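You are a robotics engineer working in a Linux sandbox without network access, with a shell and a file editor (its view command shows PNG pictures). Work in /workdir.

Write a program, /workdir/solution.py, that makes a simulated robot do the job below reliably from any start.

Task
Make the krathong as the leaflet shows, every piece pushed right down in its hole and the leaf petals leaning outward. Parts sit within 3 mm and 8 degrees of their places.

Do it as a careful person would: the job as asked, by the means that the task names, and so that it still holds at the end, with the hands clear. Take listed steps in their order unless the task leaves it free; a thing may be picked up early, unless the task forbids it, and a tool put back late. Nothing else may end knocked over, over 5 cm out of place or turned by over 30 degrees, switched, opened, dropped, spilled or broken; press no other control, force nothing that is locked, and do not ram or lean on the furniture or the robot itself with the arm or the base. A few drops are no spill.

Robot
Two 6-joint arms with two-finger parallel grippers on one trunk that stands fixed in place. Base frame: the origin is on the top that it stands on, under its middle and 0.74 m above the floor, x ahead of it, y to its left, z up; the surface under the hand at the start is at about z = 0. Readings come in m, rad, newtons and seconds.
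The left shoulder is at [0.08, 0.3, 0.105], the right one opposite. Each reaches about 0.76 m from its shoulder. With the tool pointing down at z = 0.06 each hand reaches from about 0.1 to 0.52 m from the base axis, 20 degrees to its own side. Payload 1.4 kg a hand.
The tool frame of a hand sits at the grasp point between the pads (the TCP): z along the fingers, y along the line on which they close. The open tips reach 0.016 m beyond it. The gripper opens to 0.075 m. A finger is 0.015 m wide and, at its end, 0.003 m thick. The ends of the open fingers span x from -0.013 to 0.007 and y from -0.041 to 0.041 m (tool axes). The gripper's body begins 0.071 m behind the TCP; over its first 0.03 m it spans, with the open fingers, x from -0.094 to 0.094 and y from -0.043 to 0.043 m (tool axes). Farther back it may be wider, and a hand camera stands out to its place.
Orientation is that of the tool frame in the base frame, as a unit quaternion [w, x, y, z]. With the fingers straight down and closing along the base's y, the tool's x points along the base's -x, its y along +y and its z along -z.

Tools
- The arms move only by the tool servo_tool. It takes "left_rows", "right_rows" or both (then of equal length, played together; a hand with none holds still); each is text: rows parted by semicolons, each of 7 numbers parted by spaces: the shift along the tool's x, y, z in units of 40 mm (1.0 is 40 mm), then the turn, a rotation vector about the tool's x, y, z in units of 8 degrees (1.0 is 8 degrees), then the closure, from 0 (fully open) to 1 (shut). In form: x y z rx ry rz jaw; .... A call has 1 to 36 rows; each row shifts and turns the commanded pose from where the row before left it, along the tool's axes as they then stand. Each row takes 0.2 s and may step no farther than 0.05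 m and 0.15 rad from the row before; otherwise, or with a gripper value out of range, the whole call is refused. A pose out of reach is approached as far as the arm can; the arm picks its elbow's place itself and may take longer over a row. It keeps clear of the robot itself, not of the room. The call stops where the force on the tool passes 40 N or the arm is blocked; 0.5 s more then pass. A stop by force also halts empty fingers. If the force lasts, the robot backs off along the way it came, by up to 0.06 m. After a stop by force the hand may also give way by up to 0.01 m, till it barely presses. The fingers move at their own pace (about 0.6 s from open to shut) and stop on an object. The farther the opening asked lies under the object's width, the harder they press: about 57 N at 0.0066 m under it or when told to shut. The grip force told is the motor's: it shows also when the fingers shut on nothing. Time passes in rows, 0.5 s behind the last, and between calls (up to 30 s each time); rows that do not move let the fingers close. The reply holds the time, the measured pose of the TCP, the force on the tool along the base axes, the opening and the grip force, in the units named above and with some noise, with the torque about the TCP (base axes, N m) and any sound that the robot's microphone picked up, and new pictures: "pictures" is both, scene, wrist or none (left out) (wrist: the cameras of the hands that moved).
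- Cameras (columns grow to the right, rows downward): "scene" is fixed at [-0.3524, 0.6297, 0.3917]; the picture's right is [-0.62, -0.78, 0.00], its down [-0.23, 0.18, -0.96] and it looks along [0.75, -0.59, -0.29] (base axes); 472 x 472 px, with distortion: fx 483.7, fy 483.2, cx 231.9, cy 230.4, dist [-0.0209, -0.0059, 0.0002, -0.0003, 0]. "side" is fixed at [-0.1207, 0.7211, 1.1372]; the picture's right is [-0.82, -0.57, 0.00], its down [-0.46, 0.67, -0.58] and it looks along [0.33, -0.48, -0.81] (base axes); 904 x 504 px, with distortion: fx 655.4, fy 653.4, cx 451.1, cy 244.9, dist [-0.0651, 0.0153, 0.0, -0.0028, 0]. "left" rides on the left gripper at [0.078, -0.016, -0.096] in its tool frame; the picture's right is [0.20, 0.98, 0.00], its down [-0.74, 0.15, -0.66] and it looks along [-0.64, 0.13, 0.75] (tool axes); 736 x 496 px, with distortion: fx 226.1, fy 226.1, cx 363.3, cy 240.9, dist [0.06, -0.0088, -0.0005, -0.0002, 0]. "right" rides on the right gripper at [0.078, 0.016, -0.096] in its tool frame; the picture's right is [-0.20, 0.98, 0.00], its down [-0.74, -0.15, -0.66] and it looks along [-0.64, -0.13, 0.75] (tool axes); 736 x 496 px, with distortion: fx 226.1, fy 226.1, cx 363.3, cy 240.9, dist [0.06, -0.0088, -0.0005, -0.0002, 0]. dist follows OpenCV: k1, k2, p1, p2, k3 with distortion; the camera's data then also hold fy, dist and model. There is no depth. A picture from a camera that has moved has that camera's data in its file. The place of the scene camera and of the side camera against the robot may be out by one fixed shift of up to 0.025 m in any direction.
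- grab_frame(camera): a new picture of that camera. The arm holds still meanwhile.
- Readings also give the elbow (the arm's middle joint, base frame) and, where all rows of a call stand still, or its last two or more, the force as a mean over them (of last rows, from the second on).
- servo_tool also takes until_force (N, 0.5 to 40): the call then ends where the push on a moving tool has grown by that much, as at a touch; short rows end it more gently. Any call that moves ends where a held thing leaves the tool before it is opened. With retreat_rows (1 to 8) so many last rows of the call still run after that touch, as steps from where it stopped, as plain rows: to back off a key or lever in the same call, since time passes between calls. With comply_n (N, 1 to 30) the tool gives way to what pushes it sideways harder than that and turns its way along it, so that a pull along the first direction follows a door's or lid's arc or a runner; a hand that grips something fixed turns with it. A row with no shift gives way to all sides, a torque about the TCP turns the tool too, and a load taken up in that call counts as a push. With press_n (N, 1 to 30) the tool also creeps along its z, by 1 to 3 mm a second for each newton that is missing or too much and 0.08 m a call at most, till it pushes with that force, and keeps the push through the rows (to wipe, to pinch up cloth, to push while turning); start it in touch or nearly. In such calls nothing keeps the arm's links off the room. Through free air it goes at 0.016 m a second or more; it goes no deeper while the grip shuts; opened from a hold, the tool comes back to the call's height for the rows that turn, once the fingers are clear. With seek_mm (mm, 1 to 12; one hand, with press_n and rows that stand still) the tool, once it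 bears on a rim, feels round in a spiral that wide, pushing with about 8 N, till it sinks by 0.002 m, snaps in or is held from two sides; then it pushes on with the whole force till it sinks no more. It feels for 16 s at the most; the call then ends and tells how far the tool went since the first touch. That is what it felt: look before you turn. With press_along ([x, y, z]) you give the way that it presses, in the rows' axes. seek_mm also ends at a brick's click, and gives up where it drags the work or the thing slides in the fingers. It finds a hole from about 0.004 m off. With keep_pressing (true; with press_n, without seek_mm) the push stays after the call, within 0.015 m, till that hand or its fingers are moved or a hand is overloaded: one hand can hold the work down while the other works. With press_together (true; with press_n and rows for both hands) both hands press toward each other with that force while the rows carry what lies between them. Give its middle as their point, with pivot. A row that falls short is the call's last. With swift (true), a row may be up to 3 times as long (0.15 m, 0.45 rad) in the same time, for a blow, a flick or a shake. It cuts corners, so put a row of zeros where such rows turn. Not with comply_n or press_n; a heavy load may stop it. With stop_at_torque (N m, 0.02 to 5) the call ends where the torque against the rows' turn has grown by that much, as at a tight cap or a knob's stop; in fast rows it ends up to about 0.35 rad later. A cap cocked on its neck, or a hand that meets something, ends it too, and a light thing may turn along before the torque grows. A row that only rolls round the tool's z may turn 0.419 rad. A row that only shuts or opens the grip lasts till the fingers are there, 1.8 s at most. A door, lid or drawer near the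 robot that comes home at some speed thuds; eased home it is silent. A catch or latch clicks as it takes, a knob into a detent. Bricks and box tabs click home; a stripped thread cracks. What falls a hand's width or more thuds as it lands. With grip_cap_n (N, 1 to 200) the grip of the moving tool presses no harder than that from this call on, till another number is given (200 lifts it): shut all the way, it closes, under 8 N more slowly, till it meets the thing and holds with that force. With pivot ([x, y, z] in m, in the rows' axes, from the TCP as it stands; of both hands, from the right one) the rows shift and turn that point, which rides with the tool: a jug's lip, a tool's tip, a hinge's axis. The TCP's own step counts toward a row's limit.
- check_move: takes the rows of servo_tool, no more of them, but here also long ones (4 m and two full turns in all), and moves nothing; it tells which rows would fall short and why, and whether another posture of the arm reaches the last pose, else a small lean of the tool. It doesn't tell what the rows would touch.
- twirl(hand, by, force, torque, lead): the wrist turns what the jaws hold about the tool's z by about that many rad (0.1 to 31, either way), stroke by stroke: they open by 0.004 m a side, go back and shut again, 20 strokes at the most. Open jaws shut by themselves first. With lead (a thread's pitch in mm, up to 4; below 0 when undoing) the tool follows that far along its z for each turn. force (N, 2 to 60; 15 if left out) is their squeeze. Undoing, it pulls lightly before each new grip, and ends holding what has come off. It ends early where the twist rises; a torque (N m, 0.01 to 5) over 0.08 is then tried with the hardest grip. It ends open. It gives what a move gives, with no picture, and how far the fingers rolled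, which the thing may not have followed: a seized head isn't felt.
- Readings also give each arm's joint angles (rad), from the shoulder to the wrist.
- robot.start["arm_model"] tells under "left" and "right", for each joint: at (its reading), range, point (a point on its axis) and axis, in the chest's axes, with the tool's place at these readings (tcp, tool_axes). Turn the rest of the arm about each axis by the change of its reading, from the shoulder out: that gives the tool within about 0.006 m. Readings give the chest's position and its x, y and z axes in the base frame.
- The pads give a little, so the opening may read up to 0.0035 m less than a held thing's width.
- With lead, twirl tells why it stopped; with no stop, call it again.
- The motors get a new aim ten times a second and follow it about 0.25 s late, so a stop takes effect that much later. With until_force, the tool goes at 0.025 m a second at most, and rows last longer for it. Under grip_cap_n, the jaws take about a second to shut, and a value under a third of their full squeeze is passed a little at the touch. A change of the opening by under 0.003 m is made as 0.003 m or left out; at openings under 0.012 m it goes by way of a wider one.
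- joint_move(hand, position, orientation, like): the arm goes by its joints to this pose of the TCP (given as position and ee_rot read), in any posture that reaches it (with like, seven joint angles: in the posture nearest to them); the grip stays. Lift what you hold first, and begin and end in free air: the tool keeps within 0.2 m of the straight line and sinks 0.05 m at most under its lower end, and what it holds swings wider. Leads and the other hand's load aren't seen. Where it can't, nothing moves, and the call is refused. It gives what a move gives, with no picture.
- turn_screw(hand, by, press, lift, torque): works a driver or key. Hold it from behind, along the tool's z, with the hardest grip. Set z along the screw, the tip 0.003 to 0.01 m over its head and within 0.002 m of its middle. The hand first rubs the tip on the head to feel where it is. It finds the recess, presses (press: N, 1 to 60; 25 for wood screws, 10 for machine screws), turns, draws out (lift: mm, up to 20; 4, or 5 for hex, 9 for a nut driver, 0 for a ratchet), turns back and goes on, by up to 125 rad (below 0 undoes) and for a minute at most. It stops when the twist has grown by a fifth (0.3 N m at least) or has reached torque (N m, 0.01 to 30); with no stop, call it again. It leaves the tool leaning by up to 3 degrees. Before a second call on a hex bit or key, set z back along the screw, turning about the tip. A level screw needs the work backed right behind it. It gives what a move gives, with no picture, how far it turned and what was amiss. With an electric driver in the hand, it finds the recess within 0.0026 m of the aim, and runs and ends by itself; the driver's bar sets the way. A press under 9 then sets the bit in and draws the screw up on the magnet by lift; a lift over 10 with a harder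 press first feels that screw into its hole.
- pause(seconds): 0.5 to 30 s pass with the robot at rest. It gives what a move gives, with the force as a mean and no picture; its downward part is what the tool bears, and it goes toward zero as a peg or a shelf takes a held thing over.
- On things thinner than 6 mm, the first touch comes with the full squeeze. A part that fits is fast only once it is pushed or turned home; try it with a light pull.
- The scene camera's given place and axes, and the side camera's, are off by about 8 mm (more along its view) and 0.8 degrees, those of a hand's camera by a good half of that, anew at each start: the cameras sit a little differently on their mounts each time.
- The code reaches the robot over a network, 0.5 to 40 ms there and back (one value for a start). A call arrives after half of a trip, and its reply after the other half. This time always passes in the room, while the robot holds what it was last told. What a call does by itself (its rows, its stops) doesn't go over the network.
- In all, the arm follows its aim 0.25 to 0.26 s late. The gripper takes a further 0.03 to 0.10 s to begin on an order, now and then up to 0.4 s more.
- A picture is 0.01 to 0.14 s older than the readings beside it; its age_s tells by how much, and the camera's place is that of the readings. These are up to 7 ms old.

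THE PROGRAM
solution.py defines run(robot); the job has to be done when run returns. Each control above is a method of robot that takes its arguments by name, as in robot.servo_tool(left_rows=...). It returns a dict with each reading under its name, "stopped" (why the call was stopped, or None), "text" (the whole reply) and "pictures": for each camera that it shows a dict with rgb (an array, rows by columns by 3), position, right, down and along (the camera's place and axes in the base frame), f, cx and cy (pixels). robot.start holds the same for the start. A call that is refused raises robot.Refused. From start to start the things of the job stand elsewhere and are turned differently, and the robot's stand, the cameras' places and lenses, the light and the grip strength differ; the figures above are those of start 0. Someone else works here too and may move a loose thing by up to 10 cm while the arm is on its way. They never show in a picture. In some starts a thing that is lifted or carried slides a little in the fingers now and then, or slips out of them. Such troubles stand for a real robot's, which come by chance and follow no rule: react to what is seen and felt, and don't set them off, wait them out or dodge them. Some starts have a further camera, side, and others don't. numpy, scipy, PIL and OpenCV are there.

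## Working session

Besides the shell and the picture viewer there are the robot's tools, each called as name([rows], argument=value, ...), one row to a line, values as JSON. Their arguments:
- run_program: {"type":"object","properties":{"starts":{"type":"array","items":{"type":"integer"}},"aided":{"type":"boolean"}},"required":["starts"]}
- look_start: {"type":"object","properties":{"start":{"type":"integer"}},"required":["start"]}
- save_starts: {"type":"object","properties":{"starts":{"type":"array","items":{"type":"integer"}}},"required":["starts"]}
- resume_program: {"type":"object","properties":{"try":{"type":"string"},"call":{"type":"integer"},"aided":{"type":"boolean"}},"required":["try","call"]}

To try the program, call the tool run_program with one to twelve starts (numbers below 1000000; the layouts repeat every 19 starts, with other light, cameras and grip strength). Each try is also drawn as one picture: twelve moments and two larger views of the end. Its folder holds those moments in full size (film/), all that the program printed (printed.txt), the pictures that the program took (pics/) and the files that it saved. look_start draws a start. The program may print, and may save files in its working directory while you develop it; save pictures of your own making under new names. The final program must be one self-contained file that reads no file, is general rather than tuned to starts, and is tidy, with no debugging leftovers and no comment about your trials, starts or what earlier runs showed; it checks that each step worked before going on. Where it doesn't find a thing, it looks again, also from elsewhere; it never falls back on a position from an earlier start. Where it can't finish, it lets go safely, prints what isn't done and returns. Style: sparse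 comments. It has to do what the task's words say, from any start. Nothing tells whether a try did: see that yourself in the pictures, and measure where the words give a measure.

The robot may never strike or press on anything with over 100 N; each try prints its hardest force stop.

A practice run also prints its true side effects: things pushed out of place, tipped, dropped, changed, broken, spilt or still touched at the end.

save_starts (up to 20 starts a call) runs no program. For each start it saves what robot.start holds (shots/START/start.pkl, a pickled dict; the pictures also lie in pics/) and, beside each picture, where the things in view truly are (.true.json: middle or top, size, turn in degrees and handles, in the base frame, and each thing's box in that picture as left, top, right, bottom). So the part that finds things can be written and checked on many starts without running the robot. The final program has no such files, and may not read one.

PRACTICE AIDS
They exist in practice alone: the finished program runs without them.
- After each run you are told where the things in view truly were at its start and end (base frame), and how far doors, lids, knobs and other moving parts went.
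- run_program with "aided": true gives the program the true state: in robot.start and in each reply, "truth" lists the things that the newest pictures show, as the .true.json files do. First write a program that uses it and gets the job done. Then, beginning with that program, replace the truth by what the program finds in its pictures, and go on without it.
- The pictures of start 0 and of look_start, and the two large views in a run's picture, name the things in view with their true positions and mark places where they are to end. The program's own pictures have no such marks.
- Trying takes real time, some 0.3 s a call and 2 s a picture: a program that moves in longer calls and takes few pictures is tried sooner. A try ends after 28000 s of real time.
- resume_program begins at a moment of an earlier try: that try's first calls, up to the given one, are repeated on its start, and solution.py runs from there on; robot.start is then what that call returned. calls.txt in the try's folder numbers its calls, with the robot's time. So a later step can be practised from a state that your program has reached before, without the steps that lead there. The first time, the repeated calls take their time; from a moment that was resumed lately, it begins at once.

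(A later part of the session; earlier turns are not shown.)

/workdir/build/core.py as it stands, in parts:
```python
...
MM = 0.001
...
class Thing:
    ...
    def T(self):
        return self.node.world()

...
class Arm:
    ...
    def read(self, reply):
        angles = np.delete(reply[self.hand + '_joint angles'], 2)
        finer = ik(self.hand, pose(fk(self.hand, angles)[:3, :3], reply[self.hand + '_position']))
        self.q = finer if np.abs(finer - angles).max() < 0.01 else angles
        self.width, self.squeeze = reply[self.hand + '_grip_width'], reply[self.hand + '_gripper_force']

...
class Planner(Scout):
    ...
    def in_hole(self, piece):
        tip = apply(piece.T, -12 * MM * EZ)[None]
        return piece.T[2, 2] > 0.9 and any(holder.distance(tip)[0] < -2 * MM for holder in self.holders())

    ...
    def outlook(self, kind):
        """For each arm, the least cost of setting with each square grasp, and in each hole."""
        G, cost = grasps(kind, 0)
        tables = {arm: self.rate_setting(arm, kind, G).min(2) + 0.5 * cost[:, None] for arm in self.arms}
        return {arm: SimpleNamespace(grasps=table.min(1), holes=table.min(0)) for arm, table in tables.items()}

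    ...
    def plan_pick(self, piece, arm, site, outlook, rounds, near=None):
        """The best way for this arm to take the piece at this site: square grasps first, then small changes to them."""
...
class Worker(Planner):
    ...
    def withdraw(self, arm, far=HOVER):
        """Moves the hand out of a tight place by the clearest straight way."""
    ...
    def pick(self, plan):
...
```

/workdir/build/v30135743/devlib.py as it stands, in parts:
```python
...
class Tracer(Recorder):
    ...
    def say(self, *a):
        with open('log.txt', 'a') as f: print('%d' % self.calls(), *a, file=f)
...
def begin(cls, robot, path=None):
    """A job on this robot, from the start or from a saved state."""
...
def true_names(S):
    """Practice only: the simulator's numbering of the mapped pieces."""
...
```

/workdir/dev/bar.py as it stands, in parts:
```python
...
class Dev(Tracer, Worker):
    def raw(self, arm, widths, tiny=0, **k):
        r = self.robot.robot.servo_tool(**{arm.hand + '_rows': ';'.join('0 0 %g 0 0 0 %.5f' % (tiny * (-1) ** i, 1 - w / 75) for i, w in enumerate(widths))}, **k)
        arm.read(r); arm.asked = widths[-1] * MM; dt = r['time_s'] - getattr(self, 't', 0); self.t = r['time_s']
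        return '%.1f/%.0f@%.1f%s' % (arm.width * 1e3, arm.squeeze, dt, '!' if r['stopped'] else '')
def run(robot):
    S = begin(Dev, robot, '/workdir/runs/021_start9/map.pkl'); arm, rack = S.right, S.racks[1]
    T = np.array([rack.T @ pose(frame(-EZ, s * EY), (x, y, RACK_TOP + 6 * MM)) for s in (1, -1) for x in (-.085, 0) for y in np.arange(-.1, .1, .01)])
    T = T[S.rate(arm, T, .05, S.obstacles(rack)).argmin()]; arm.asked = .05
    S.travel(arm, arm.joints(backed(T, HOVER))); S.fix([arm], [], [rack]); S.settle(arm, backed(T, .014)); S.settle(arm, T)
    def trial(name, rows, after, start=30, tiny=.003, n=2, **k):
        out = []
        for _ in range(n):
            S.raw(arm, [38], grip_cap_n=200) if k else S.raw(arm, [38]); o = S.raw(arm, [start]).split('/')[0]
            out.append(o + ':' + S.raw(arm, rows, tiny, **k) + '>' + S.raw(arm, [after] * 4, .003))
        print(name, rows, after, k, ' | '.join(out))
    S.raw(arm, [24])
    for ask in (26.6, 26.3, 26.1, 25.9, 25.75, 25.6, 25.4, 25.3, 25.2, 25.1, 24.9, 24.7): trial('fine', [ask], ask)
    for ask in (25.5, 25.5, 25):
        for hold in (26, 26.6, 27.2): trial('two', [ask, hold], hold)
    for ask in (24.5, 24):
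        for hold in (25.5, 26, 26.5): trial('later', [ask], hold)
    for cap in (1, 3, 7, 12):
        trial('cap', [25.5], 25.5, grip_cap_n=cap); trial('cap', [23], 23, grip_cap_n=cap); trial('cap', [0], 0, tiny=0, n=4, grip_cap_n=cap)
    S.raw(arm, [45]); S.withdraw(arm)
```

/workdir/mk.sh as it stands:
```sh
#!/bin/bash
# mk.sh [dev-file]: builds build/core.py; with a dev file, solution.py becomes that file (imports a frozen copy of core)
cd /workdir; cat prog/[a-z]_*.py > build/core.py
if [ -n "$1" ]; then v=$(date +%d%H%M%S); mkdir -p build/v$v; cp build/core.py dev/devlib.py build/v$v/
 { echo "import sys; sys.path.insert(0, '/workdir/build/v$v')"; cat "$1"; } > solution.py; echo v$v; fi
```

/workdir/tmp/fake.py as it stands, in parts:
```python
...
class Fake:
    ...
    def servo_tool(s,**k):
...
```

resume_program(try="021_start9", call=80)

```text
start 9: the program ran to its end; ended at 659 s after 354 calls; force stops 0; side effects: none; picture: runs/028_start9/film.png
truly, at the start (base frame, m): krathong base middle [0.355, -0.105, 0.02], turned -90.0 degrees; marigold flower middle [0.283, -0.277, 0.032], turned 169.0 degrees; marigold flower middle [0.27, -0.405, 0.035], turned -90.0 degrees; marigold flower middle [0.195, -0.472, 0.023], turned 48.0 degrees; globe amaranth flower middle [0.43, -0.242, 0.022], turned 45.0 degrees; globe amaranth flower middle [0.328, -0.533, 0.031], turned -89.0 degrees; globe amaranth flower middle [0.299, -0.338, 0.031], turned -83.0 degrees; folded leaf petal middle [0.221, 0.318, 0.016], turned -3.0 degrees; folded leaf petal middle [0.277, 0.195, 0.056], turned -90.0 degrees; folded leaf petal middle [0.277, 0.11, 0.056], turned -90.0 degrees; folded leaf petal middle [0.347, 0.32, 0.056],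 turned -131.0 degrees; folded leaf petal middle [0.362, 0.195, 0.056], turned -90.0 degrees; folded leaf petal middle [0.362, 0.11, 0.056], turned -90.0 degrees; folded leaf petal middle [0.438, 0.291, 0.033], turned -115.0 degrees; folded leaf petal middle [0.503, 0.201, 0.013], turned -146.0 degrees; folded leaf petal middle [0.384, 0.039, 0.014], turned 154.0 degrees
truly, at the end (base frame, m): krathong base middle [0.355, -0.105, 0.02], turned -90.0 degrees; marigold flower middle [0.283, -0.277, 0.032], turned 169.0 degrees; marigold flower middle [0.27, -0.405, 0.035], turned -90.0 degrees; marigold flower middle [0.195, -0.472, 0.023], turned 48.0 degrees; globe amaranth flower middle [0.43, -0.242, 0.022], turned 45.0 degrees; globe amaranth flower middle [0.328, -0.533, 0.031], turned -89.0 degrees; globe amaranth flower middle [0.299, -0.338, 0.031], turned -84.0 degrees; folded leaf petal middle [0.221, 0.318, 0.016], turned -3.0 degrees; folded leaf petal middle [0.277, 0.195, 0.056], turned -90.0 degrees; folded leaf petal middle [0.277, 0.11, 0.056], turned -90.0 degrees; folded leaf petal middle [0.347, 0.32, 0.056], turned -131.0 degrees; folded leaf petal middle [0.362, 0.195, 0.056], turned -90.0 degrees; folded leaf petal middle [0.362, 0.11, 0.056], turned -90.0 degrees; folded leaf petal middle [0.438, 0.291, 0.033], turned -115.0 degrees; folded leaf petal middle [0.503, 0.201, 0.013], turned -146.0 degrees; folded leaf petal middle [0.384, 0.039, 0.014], turned 154.0 degrees
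9.9:26.0/10@1.4>26.0/10@1.4
two [25.5, 26] 26 {} 29.9:26.0/0@1.0>26.0/0@1.3 | 29.9:26.0/5@1.1>26.0/5@1.4
two [25.5, 26.6] 26.6 {} 29.9:26.0/0@1.2>26.0/0@1.3 | 29.9:26.0/5@1.1>26.0/5@1.4
two [25.5, 27.2] 27.2 {} 29.9:26.0/1@1.2>26.0/0@1.3 | 29.9:26.0/4@1.1>26.0/5@1.3
two [25.5, 26] 26 {} 29.9:26.0/0@1.2>26.0/0@1.3 | 29.9:26.0/5@0.9>26.0/4@1.3
two [25.5, 26.6] 26.6 {} 29.9:26.0/0@1.1>26.0/1@1.4 | 29.9:26.0/4@1.0>26.0/5@1.3
two [25.5, 27.2] 27.2 {} 29.9:26.0/0@1.1>26.0/1@1.4 | 29.9:26.0/5@1.2>26.0/5@1.3
two [25, 26] 26 {} 29.9:26.0/1@1.7>26.0/0@1.3 | 29.9:26.0/1@1.7>26.0/1@1.4
two [25, 26.6] 26.6 {} 29.9:26.0/5@1.0>26.0/5@1.3 | 29.9:26.0/5@0.9>26.0/5@1.3
two [25, 27.2] 27.2 {} 29.9:26.8/0@1.7>26.8/0@1.3 | 29.9:26.0/6@1.1>26.0/5@1.4
later [24.5] 25.5 {} 29.9:26.0/16@0.8>25.7/51@1.3 | 29.7:26.0/16@0.9>25.7/50@1.4
later [24.5] 26 {} 29.7:26.0/16@1.2>26.0/1@1.9 | 29.9:26.0/16@1.1>26.0/0@1.4
later [24.5] 26.5 {} 29.9:26.0/16@0.8>26.8/0@1.9 | 29.9:26.0/15@0.7>26.8/0@1.3
later [24] 25.5 {} 29.9:26.0/16@0.9>25.7/50@1.4 | 29.7:26.0/16@0.7>25.7/50@1.3
later [24] 26 {} 29.7:26.0/16@0.9>26.0/0@1.4 | 29.9:26.0/16@1.0>26.0/0@1.3
later [24] 26.5 {} 29.9:26.0/17@0.9>26.8/0@1.4 | 29.9:26.0/16@1.0>26.8/0@1.9
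cap [25.5] 25.5 {'grip_cap_n': 1} 29.9:25.7/50@1.5>25.7/50@1.3 | 29.7:26.0/2@0.9>26.0/1@1.3
cap [23] 23 {'grip_cap_n': 1} 29.9:26.0/20@0.9>26.0/5@1.4 | 29.9:26.0/5@1.5>26.0/5@2.1
cap [0] 0 {'grip_cap_n': 1} 29.9:26.0/4@1.6>26.0/6@2.1 | 29.9:26.0/5@1.6>26.0/5@1.9 | 29.9:26.0/5@1.7>26.0/5@1.9 | 29.9:26.0/5@1.7>26.0/5@1.8
cap [25.5] 25.5 {'grip_cap_n': 3} 29.9:26.2/0@0.9>26.0/0@1.4 | 29.9:26.0/0@1.0>26.0/0@1.3
cap [23] 23 {'grip_cap_n': 3} 29.9:26.0/5@1.4>26.0/6@1.3 | 29.9:26.0/5@1.6>26.0/5@1.4
cap [0] 0 {'grip_cap_n': 3} 29.9:26.0/5@1.6>26.0/6@1.3 | 29.9:26.0/5@1.6>26.0/5@1.4 | 29.9:26.0/5@1.6>26.0/5@1.3 | 29.9:26.0/5@1.7>26.0/5@1.3
cap [25.5] 25.5 {'grip_cap_n': 7} 29.9:27.1/0@0.9>27.1/0@1.4 | 29.9:26.0/0@1.0>25.7/50@1.3
cap [23] 23 {'grip_cap_n': 7} 29.7:26.0/10@0.9>26.0/10@1.4 | 29.9:26.0/5@1.6>26.0/5@1.4
cap [0] 0 {'grip_cap_n': 7} 29.9:26.0/5@1.6>26.0/5@1.3 | 29.9:26.0/8@1.1>26.0/8@1.4 | 29.9:26.0/6@1.6>26.0/4@1.3 | 29.9:26.0/5@1.6>26.0/5@1.4
cap [25.5] 25.5 {'grip_cap_n': 12} 29.9:27.1/0@0.8>27.1/0@1.3 | 29.9:27.1/0@0.9>27.1/0@1.4
cap [23] 23 {'grip_cap_n': 12} 29.9:26.0/10@1.0>26.0/10@1.3 | 29.9:26.0/10@1.1>26.0/10@1.3
cap [0] 0 {'grip_cap_n': 12} 29.9:26.0/16@1.1>26.0/10@1.4 | 29.9:26.0/10@1.1>26.0/10@1.3 | 29.9:26.0/10@1.1>26.0/10@1.4 | 29.9:26.0/10@1.2>26.0/11@1.3
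```

```bash
cd /workdir; head -13 runs/028_start9/printed.txt
```

```text
fine [26.6] 26.6 {} 29.9:26.8/0@1.2>26.8/0@1.4 | 29.9:26.8/0@0.8>26.8/0@1.3
fine [26.3] 26.3 {} 29.9:26.2/0@1.2>26.2/1@1.4 | 30.1:26.2/0@0.7>26.2/1@1.3
fine [26.1] 26.1 {} 30.1:26.2/0@1.2>26.2/0@1.4 | 30.1:26.2/0@1.2>26.2/0@1.3
fine [25.9] 25.9 {} 30.1:26.2/0@0.9>26.2/0@1.4 | 30.1:26.2/0@0.8>26.2/0@1.3
fine [25.75] 25.75 {} 30.1:26.2/0@0.9>26.2/0@1.4 | 30.1:26.2/0@1.0>26.2/0@1.3
fine [25.6] 25.6 {} 30.1:26.0/5@0.9>26.0/5@1.4 | 29.9:26.2/0@1.0>26.2/0@1.3
fine [25.4] 25.4 {} 30.1:26.0/5@0.9>26.0/5@1.4 | 29.9:26.0/5@0.9>26.0/5@1.4
fine [25.3] 25.3 {} 29.9:26.0/6@0.7>26.0/5@1.3 | 29.9:26.0/5@0.9>26.0/5@1.4
fine [25.2] 25.2 {} 29.9:26.0/5@1.0>26.0/5@1.3 | 29.9:26.0/5@0.9>26.0/6@1.4
fine [25.1] 25.1 {} 29.9:26.0/5@0.8>26.0/5@1.3 | 29.9:26.0/5@0.9>26.0/5@1.4
fine [24.9] 24.9 {} 29.9:26.0/10@1.3>26.0/10@1.3 | 29.9:26.0/10@1.7>26.0/10@1.3
fine [24.7] 24.7 {} 29.9:26.0/11@1.2>26.0/10@1.3 | 29.9:26.0/10@1.4>26.0/10@1.4
two [25.5, 26] 26 {} 29.9:26.0/0@1.0>26.0/0@1.3 | 29.9:26.0/5@1.1>26.0/5@1.4
```

```bash
cd /workdir; python3 - <<'EOF'
s=open('dev/bar.py').read()
a=s.index("    S.raw(arm, [24])"); b=s.index("    S.raw(arm, [45]); S.withdraw")
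s=s[:a]+'''    S.raw(arm, [24])
    for ask in (25.57, 25.53, 25.51, 25.501, 25.5, 25.499, 25.49, 25.47, 25.43): trial('fine', [ask], ask)
    S.raw(arm, [45]); S.withdraw(arm)
    for ask in (25.5, 31.5, 21, 44.9, 17.5): trial('air', [ask], ask, start=ask + 4)
    print(' '.join('%.1f>' % w + (S.raw(arm, [w + 5]) and S.raw(arm, [w]).split('/')[0]) for w in np.arange(17, 24, .2)))
'''
open('dev/bar.py','w').write(s)
EOF
./mk.sh dev/bar.py
```

```text
v30140603
```

resume_program(try="021_start9", call=80)

```text
start 9: the program ran to its end; ended at 455 s after 191 calls; force stops 0; side effects: none; picture: runs/029_start9/film.png
truly, at the start (base frame, m): krathong base middle [0.355, -0.105, 0.02], turned -90.0 degrees; marigold flower middle [0.283, -0.277, 0.032], turned 169.0 degrees; marigold flower middle [0.27, -0.405, 0.035], turned -90.0 degrees; marigold flower middle [0.195, -0.472, 0.023], turned 48.0 degrees; globe amaranth flower middle [0.43, -0.242, 0.022], turned 45.0 degrees; globe amaranth flower middle [0.328, -0.533, 0.031], turned -89.0 degrees; globe amaranth flower middle [0.299, -0.338, 0.031], turned -83.0 degrees; folded leaf petal middle [0.221, 0.318, 0.016], turned -3.0 degrees; folded leaf petal middle [0.277, 0.195, 0.056], turned -90.0 degrees; folded leaf petal middle [0.277, 0.11, 0.056], turned -90.0 degrees; folded leaf petal middle [0.347, 0.32, 0.056], turned -131.0 degrees; folded leaf petal middle [0.362, 0.195, 0.056], turned -90.0 degrees; folded leaf petal middle [0.362, 0.11, 0.056], turned -90.0 degrees; folded leaf petal middle [0.438, 0.291, 0.033], turned -115.0 degrees; folded leaf petal middle [0.503, 0.201, 0.013], turned -146.0 degrees; folded leaf petal middle [0.384, 0.039, 0.014], turned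 154.0 degrees
truly, at the end (base frame, m): krathong base middle [0.355, -0.105, 0.02], turned -90.0 degrees; marigold flower middle [0.283, -0.277, 0.032], turned 169.0 degrees; marigold flower middle [0.27, -0.405, 0.035], turned -90.0 degrees; marigold flower middle [0.195, -0.472, 0.023], turned 48.0 degrees; globe amaranth flower middle [0.43, -0.242, 0.022], turned 45.0 degrees; globe amaranth flower middle [0.328, -0.533, 0.031], turned -89.0 degrees; globe amaranth flower middle [0.299, -0.338, 0.031], turned -84.0 degrees; folded leaf petal middle [0.221, 0.318, 0.016], turned -3.0 degrees; folded leaf petal middle [0.277, 0.195, 0.056], turned -90.0 degrees; folded leaf petal middle [0.277, 0.11, 0.056], turned -90.0 degrees; folded leaf petal middle [0.347, 0.32, 0.056], turned -131.0 degrees; folded leaf petal middle [0.362, 0.195, 0.056], turned -90.0 degrees; folded leaf petal middle [0.362, 0.11, 0.056], turned -90.0 degrees; folded leaf petal middle [0.438, 0.291, 0.033], turned -115.0 degrees; folded leaf petal middle [0.503, 0.201, 0.013], turned -146.0 degrees; folded leaf petal middle [0.384, 0.039, 0.014], turned 154.0 degrees
fine [25.57] 25.57 {} 29.9:26.0/1@0.7>26.0/1@1.3 | 29.9:26.2/0@0.9>26.2/0@1.4
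fine [25.53] 25.53 {} 30.1:26.0/5@0.8>26.0/5@1.3 | 29.9:25.7/50@1.1>25.7/51@1.3
fine [25.51] 25.51 {} 29.7:26.0/51@0.8>25.7/51@1.3 | 29.7:25.7/51@1.1>25.7/50@1.3
fine [25.501] 25.501 {} 29.7:26.0/51@0.7>25.7/51@1.4 | 29.7:26.0/50@0.7>25.7/50@1.3
fine [25.5] 25.5 {} 29.7:26.0/50@0.7>25.7/50@1.4 | 29.7:26.0/50@0.8>25.7/51@1.3
fine [25.499] 25.499 {} 29.7:25.7/50@1.1>25.7/51@1.4 | 29.7:26.0/51@0.8>25.7/51@1.3
fine [25.49] 25.49 {} 29.7:25.7/50@0.9>25.7/50@1.4 | 29.7:26.0/50@0.8>25.7/50@1.3
fine [25.47] 25.47 {} 29.7:26.0/50@0.7>25.7/51@1.3 | 29.7:26.0/51@0.8>25.7/50@1.4
fine [25.43] 25.43 {} 29.7:26.0/20@0.8>26.0/5@1.3 | 29.9:26.0/5@0.9>26.0/5@1.4
air [25.5] 25.5 {} 29.0:26.0/0@0.8>26.0/0@1.3 | 29.0:26.0/0@1.2>26.0/0@1.4
air [31.5] 31.5 {} 35.0:31.9/0@0.8>31.9/0@1.3 | 35.0:31.9/0@1.2>31.9/0@1.3
air [21] 21 {} 25.1:20.9/0@1.3>20.9/0@1.3 | 25.1:20.9/0@0.7>20.9/0@1.3
air [44.9] 44.9 {} 49.1:45.1/0@0.7>45.1/0@1.4 | 49.1:45.1/0@0.9>45.1/0@1.3
air [17.5] 17.5 {} 22.0:16.9/0@0.9>16.9/0@1.4 | 22.0:16.9/0@0.8>16.9/0@1.3
17.0>16.9 17.2>16.9 17.4>16.9 17.6>18.0 17.8>18.0 18.0>18.0 18.2>18.0 18.4>18.0 18.6>18.9 18.8>18.9 19.0>18.9 19.2>18.9 19.4>18.9 19.6>20.0 19.8>20.0 20.0>20.0 20.2>20.0 20.4>20.0 20.6>20.9 20.8>20.9 21.0>20.9 21.2>20.9 21.4>20.9 21.6>22.0 21.8>22.0 22.0>22.0 22.2>22.0 22.4>22.0 22.6>23.1 22.8>23.1 23.0>23.1 23.2>23.1 23.4>23.1 23.6>24.0 23.8>24.0
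```

```bash
cd /workdir
cat > dev/grips.py <<'EOF'
from devlib import *
from core import *
class Done(Exception): pass
class Dev(Tracer, Worker):
    def raw(self, arm, widths, tiny=.003, **k):
        r = self.robot.robot.servo_tool(**{arm.hand + '_rows': ';'.join('0 0 %g 0 0 0 %.5f' % (tiny * (-1) ** i, 1 - w / 75) for i, w in enumerate(widths))}, **k)
        self.robot.log.append(('servo_tool', k, {a: b for a, b in r.items() if a not in ('pictures', 'text')})); arm.read(r); arm.asked = widths[-1] * MM
        dt = r['time_s'] - getattr(self, 't', 0); self.t = r['time_s']; self.dt = dt
        if r['stopped']: arm.aim = arm.q
        return '%.1f/%.0f%s' % (arm.width * 1e3, arm.squeeze, '!' if r['stopped'] else '')
    def close(self, arm, piece, site):
        n = {'petal0': 43, 'petal1': 18, 'marigold0': 33, 'amaranth0': 22}[piece.kind + str(site)] + self.more; out = []
        for k in range(8):
            self.raw(arm, [n + 11]); self.raw(arm, [n + 7] * 4)
            rows = {'a': [n + .4], 'b': [n + .4, n + 1.6], 'c': [n + .4, n + 1.9]}[self.way]
            o = self.raw(arm, rows); o += '@%.1f' % self.dt
            out.append('>'.join([o] + [self.raw(arm, rows[-1:] * 4) for _ in range(1)]))
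        print(self.names[piece].split('@')[0], site, self.way, n, ' '.join(out))
        self.raw(arm, [n + 10]); self.withdraw(arm); raise Done
def run(robot):
    S = begin(Dev, robot, '/workdir/runs/021_start9/map.pkl'); n, S.names = true_names(S)
    for kind, site, ways in (('marigold', 0, 'abc'), ('amaranth', 0, 'bac'), ('petal', 1, 'bac'), ('petal', 0, 'abc')):
        O = S.outlook(kind); ways = list(ways); S.more = 0
        for p in sorted((p for p in S.loose if p.kind == kind and (not site or p.T[2, 2] < .7)), key=lambda p: (not S.in_hole(p), -abs(p.T[2, 2]) * (1 - 2 * site))):
            if not ways: break
            S.way = ways[0]
            try:
                plan = S.plan_pick(p, S.left if kind == 'petal' else S.right, site, O, 4)
                if plan.risk < 4: S.pick(plan)
            except Done: ways.pop(0)
            except Setback as e: S.say('SETBACK', e)
EOF
./mk.sh dev/grips.py
```

```text
v30141017
```

resume_program(try="021_start9", call=80)

```text
start 9: the program ran to its end; ended at 994 s after 498 calls; force stops 0; side effects: kr marigold1 broken; kr amaranth1 broken; kr petal7 broken; kr petal8 broken; picture: runs/030_start9/film.png
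truly, at the start (base frame, m): krathong base middle [0.355, -0.105, 0.02], turned -90.0 degrees; marigold flower middle [0.283, -0.277, 0.032], turned 169.0 degrees; marigold flower middle [0.27, -0.405, 0.035], turned -90.0 degrees; marigold flower middle [0.195, -0.472, 0.023], turned 48.0 degrees; globe amaranth flower middle [0.43, -0.242, 0.022], turned 45.0 degrees; globe amaranth flower middle [0.328, -0.533, 0.031], turned -89.0 degrees; globe amaranth flower middle [0.299, -0.338, 0.031], turned -83.0 degrees; folded leaf petal middle [0.221, 0.318, 0.016], turned -3.0 degrees; folded leaf petal middle [0.277, 0.195, 0.056], turned -90.0 degrees; folded leaf petal middle [0.277, 0.11, 0.056], turned -90.0 degrees; folded leaf petal middle [0.347, 0.32, 0.056], turned -131.0 degrees; folded leaf petal middle [0.362, 0.195, 0.056], turned -90.0 degrees; folded leaf petal middle [0.362, 0.11, 0.056], turned -90.0 degrees; folded leaf petal middle [0.438, 0.291, 0.033], turned -115.0 degrees; folded leaf petal middle [0.503, 0.201, 0.013], turned -146.0 degrees; folded leaf petal middle [0.384, 0.039, 0.014], turned 154.0 degrees
truly, at the end (base frame, m): krathong base middle [0.355, -0.105, 0.02], turned -90.0 degrees; marigold flower middle [0.282, -0.277, 0.032], turned 166.0 degrees; marigold flower middle [0.269, -0.405, 0.035], turned -95.0 degrees; marigold flower middle [0.196, -0.472, 0.023], turned 48.0 degrees; globe amaranth flower middle [0.431, -0.242, 0.022], turned 45.0 degrees; globe amaranth flower middle [0.307, -0.538, 0.019], turned -64.0 degrees; globe amaranth flower middle [0.292, -0.339, 0.03], turned -80.0 degrees; folded leaf petal middle [0.221, 0.317, 0.016], turned -3.0 degrees; folded leaf petal middle [0.28, 0.195, 0.055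], turned -90.0 degrees; folded leaf petal middle [0.28, 0.109, 0.055], turned -90.0 degrees; folded leaf petal middle [0.398, 0.396, 0.007], turned 104.0 degrees; folded leaf petal middle [0.362, 0.195, 0.056], turned -90.0 degrees; folded leaf petal middle [0.363, 0.109, 0.056], turned -89.0 degrees; folded leaf petal middle [0.438, 0.29, 0.033], turned -115.0 degrees; folded leaf petal middle [0.504, 0.2, 0.012], turned -146.0 degrees; folded leaf petal middle [0.38, 0.031, 0.011], turned 149.0 degrees
marigold2 0 a 33 33.4/2@0.7>33.4/2! 31.9/2!@0.9>32.1/3 33.4/2!@1.2>33.4/2 31.9/3!@0.9>32.1/3 33.4/2!@1.2>33.4/2 32.1/3!@1.0>32.1/3 33.4/2!@1.2>33.4/2 32.8/2!@1.0>32.8/2
marigold3 0 b 33 35.0/1@1.6>35.0/1 33.2/2@1.1>33.2/2 33.7/2@0.9>33.7/1 34.1/9@2.0>34.5/1 33.0/2@1.4>33.0/2 33.2/2@1.1>33.2/2 33.4/2@1.2>33.4/1 32.8/2@1.3>32.8/2
marigold1 0 c 33 32.1/2!@1.0>34.8/0 35.2/0@1.8>35.2/0 33.4/1@1.0>33.4/1 35.2/0@1.5>35.2/0 33.4/1@1.0>33.4/0 33.4/1@1.3>33.4/1 33.7/0@5.8>33.7/0 33.7/1@0.9>33.7/0
amaranth3 0 b 22 24.4/0@1.8>23.5/1! 24.2/8@1.9>23.5/0! 22.7/0@1.6>22.7/0 22.7/0@5.7>22.7/0 22.7/0@5.8>22.7/0 22.7/0@1.3>22.7/0 22.7/0@1.0>22.7/0 22.7/0@1.1>22.7/0
amaranth2 0 a 22 21.3/3!@1.0>21.3/2 21.6/2!@0.8>21.8/2 21.6/2!@1.0>21.8/2 22.7/0@0.7>22.7/0 22.7/0@0.9>22.7/0 22.7/0@0.7>22.7/0 22.7/0@0.9>22.7/0 22.7/0@1.0>22.7/0
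amaranth1 0 c 22 24.6/0@1.7>23.8/0 23.1/1@0.9>23.1/1 22.2/2@1.1>22.4/1 23.5/0@1.5>23.5/0 22.7/1@5.7>22.7/1 22.7/1@1.0>22.7/0 22.7/0@5.7>22.7/0 22.7/0@5.8>22.7/0
petal9 1 b 18 18.5/1@1.1>18.5/1 20.5/0@1.8>18.7/1 20.7/0@1.6>20.7/0 18.9/1@0.9>18.9/1 20.7/0@1.6>20.7/0 18.9/1@1.0>18.9/0 18.3/2@1.1>18.3/2 18.5/2@1.2>18.5/1
petal8 1 a 18 18.5/0!@0.9>18.5/0 18.5/0@1.0>18.5/0 18.3/0@0.9>18.3/0 18.3/0@0.8>18.3/0 18.3/0@0.9>18.3/0 18.3/0@0.8>18.3/0 18.3/1@0.9>18.3/0 18.3/0@0.9>18.3/0
petal7 1 c 18 18.5/1@1.1>18.5/1 19.4/0@1.5>19.4/0 18.5/0@0.9>18.5/0 18.5/0@1.1>18.5/0 18.5/0@1.1>18.5/0 18.5/0@1.1>18.5/0 18.5/0@1.2>18.5/0 18.5/0@1.1>18.5/0
petal2 0 a 43 41.6/2!@0.9>41.8/2 41.8/2!@0.9>41.8/2 42.0/2!@0.9>42.0/2 43.3/1!@1.0>43.3/2 41.4/2@0.9>43.6/1 42.0/2!@0.9>42.0/2 43.3/1!@0.9>43.3/1 43.3/1@0.9>43.3/1
petal3 0 b 43 42.7/2!@0.8>44.0/1 43.1/1@1.1>43.1/2 43.6/1@1.1>43.6/1 43.8/1@0.9>43.8/1 44.7/1@1.6>44.7/1 43.8/1@1.0>43.8/1 44.0/8@1.6>44.4/1 42.2/2!@1.0>44.7/1
petal6 0 c 43 45.1/0@1.6>45.1/0 43.3/1@1.2>43.3/1 43.6/1@0.9>43.6/1 44.7/1@1.6>44.7/1 44.7/0@1.9>44.9/1 45.3/1@1.6>45.3/1 43.6/1@1.2>43.6/1 44.7/0@1.8>44.9/1
```

```bash
cd /workdir
grep -h "amaranth" runs/026_*/grips.txt | grep -v " 0\.[0-9]/.* 0\.[0-9]/.* 0\.[0-9]/.* 0\.[0-9]/.* 0\.[0-9]/" | sed -E 's/@\[[^]]*\]//; s/site 0 tilt [0-9]+//; s/>[0-9.]+\/[0-9.]+ / /g' | cut -c1-190; echo; grep -h "petal.*site 1.*cap 2" runs/026_*/grips.txt | sed -E 's/@\[[^]]*\]//; s/>[0-9.]+\/[0-9.]+ / /g' | cut -c1-200;  echo; grep -h "petal.*site 0.*cap 1" runs/026_*/grips.txt | sed -E 's/@\[[^]]*\]//; s/>[0-9.]+\/[0-9.]+ / /g' | cut -c1-200 | head -5
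```

```text
amaranth3  cap 2 21.4/6.1>20.9/4.0 21.4/7.5>20.9/4.4 22.3/2.7>22.3/1.9 21.8/3.2>21.8/2.6 23.0/0.8>19.7/6.3 20.6/11.4>19.7/5.4 22.1/1.8>22.1/2.1 21.4/2.3>21.4/2.6>21.4/2.3
amaranth1  cap 2 22.0/1.7>22.0/1.1 20.5/6.4>20.0/4.6 20.3/5.6>20.0/4.6 21.5/1.7>21.7/1.9 22.0/2.2>22.0/2.0 23.2/2.5>23.2/2.5 23.8/2.6>23.8/1.9 22.0/1.9>22.0/1.6>22.0/1.5
amaranth3  cap 1 23.2/1.0>23.2/1.0 23.2/0.4>23.2/0.7 23.5/0.0>23.5/0.7 21.5/4.4>21.0/2.6 22.2/1.6>22.2/1.4 22.5/1.0>22.5/1.0 23.8/0.7>23.8/0.6 0.0/43.0>0.0/43.4>0.0/42.9
amaranth1  cap 3 21.0/6.6>20.6/3.9 21.0/12.6>19.9/5.7 21.7/3.1>21.7/3.1 20.3/7.7>19.9/6.2 19.2/8.8>14.3/21.6 14.7/18.4>15.0/7.1 17.5/1.6>15.0/7.2 16.8/13.2>15.4/5.4>15.4/5.7
amaranth2  cap 1 23.4/1.1>23.4/0.9 22.7/0.7>22.7/1.9 21.7/4.6>21.3/3.1 22.7/1.4>22.7/1.6 22.0/7.7>21.3/3.3 23.4/1.0>23.4/0.9 24.5/0.3>21.3/3.6 22.4/2.4>22.4/2.2>22.4/2.1
amaranth3  cap 2 20.6/4.6>20.6/5.4 19.9/7.7>19.2/6.2 21.3/11.1>19.9/4.3 22.4/0.7>22.4/0.7 22.4/1.3>19.2/5.5 18.9/8.2>18.9/6.4 21.0/2.3>21.3/2.1 21.3/1.8>21.3/2.1>21.3/2.3

petal2 site 1 tilt 78 cap 2 15.6/4.5>16.1/5.7 19.0/5.1>18.7/3.6 19.2/4.9>19.0/2.2 19.4/2.9>19.4/2.3 18.5/4.7>18.0/3.6 19.7/3.9>19.7/3.0 19.9/2.4>19.7/2.5 19.9/1.2>15.6/2.7>16.1/5.5
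petal1 site 1 tilt 95 cap 2 19.0/1.7>19.0/1.2 18.5/1.8>18.5/2.2 19.0/2.2>18.7/1.4 19.0/1.0>19.0/1.4 17.7/8.2>17.0/4.6 18.5/3.1>18.5/2.5 18.7/1.9>18.7/1.9 19.0/1.7>19.0/1.7>19.0/1.4
petal3 site 1 tilt 94 cap 2 18.5/1.6>18.5/1.1 17.8/1.9>17.8/2.2 19.2/1.0>15.4/6.8 16.8/2.6>16.8/3.2 17.1/2.1>17.1/2.6 17.5/1.9>17.5/1.8 16.8/12.5>15.7/5.1 17.1/2.8>17.1/2.4>17.1/1.9
petal4 site 1 tilt 96 cap 2 18.4/1.8>18.4/1.4 17.9/2.5>17.9/2.5 18.4/1.7>18.4/2.1 17.7/11.3>16.3/4.7 17.7/2.6>17.7/2.8 19.1/0.8>16.1/5.5 18.2/0.7>15.4/6.3 17.7/2.0>17.7/1.7>17.7/1.5

petal5 site 0 tilt 0 cap 1 42.7/2.8>42.5/2.1 44.4/0.7>44.6/1.1 44.6/0.8>44.6/0.2 42.2/2.4>42.0/1.9 42.7/2.0>42.5/2.3 44.6/0.2>44.6/0.9 44.9/0.5>44.9/1.1 43.9/1.3>44.2/0.7>44.2/0.9
petal3 site 0 tilt 107 cap 1 44.4/1.3>44.4/1.2 42.0/3.7>42.0/2.3 45.1/0.7>43.4/1.3 42.0/2.3>42.0/2.0 43.4/7.3>40.8/2.9 44.4/9.3>42.2/2.2 41.8/2.0>41.8/2.4 44.2/1.0>43.9/1.1>43.9/1.2
petal2 site 0 tilt 107 cap 1 42.5/2.2>42.5/2.3 44.5/1.0>44.5/0.6 44.7/0.9>44.7/0.6 41.5/2.1>41.5/3.5 42.0/2.0>42.3/1.9 44.0/2.7>43.5/1.9 44.7/1.2>44.7/1.3 43.2/2.1>43.2/1.4>43.2/2.5
petal7 site 0 tilt 107 cap 1 43.5/8.0>42.3/2.9 44.5/1.2>44.5/1.7 44.7/1.2>44.7/1.5 46.0/1.3>46.0/1.1 44.2/1.1>44.2/1.1 44.5/1.2>44.5/0.9 45.5/0.3>45.5/0.8 45.7/0.9>45.7/1.5>45.7/1.3
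petal8 site 0 tilt 1 cap 1 45.1/0.6>45.1/0.5 45.5/0.4>45.5/0.7 45.5/1.2>41.6/2.9 45.8/0.9>45.8/0.6 44.1/1.2>44.1/1.0 44.4/1.3>44.4/0.7 45.5/0.6>45.5/0.4 45.5/0.9>45.5/0.7>45.5/0.9
```

```bash
cd /workdir; wc -l prog/*.py dev/*.py; cat mk.sh
```

```text
   173 prog/a_kin.py
   344 prog/b_fit.py
   136 prog/c_model.py
   287 prog/d_rig.py
   172 prog/e_see.py
   215 prog/f_find.py
   201 prog/g_scout.py
   258 prog/h_plan.py
   239 prog/i_work.py
    23 dev/bar.py
   136 dev/devlib.py
    31 dev/grips.py
    16 dev/guard.py
     9 dev/survey.py
    14 dev/work.py
  2254 total
#!/bin/bash
# mk.sh [dev-file]: builds build/core.py; with a dev file, solution.py becomes that file (imports a frozen copy of core)
cd /workdir; cat prog/[a-z]_*.py > build/core.py
if [ -n "$1" ]; then v=$(date +%d%H%M%S); mkdir -p build/v$v; cp build/core.py dev/devlib.py build/v$v/
 { echo "import sys; sys.path.insert(0, '/workdir/build/v$v')"; cat "$1"; } > solution.py; echo v$v; fi
```

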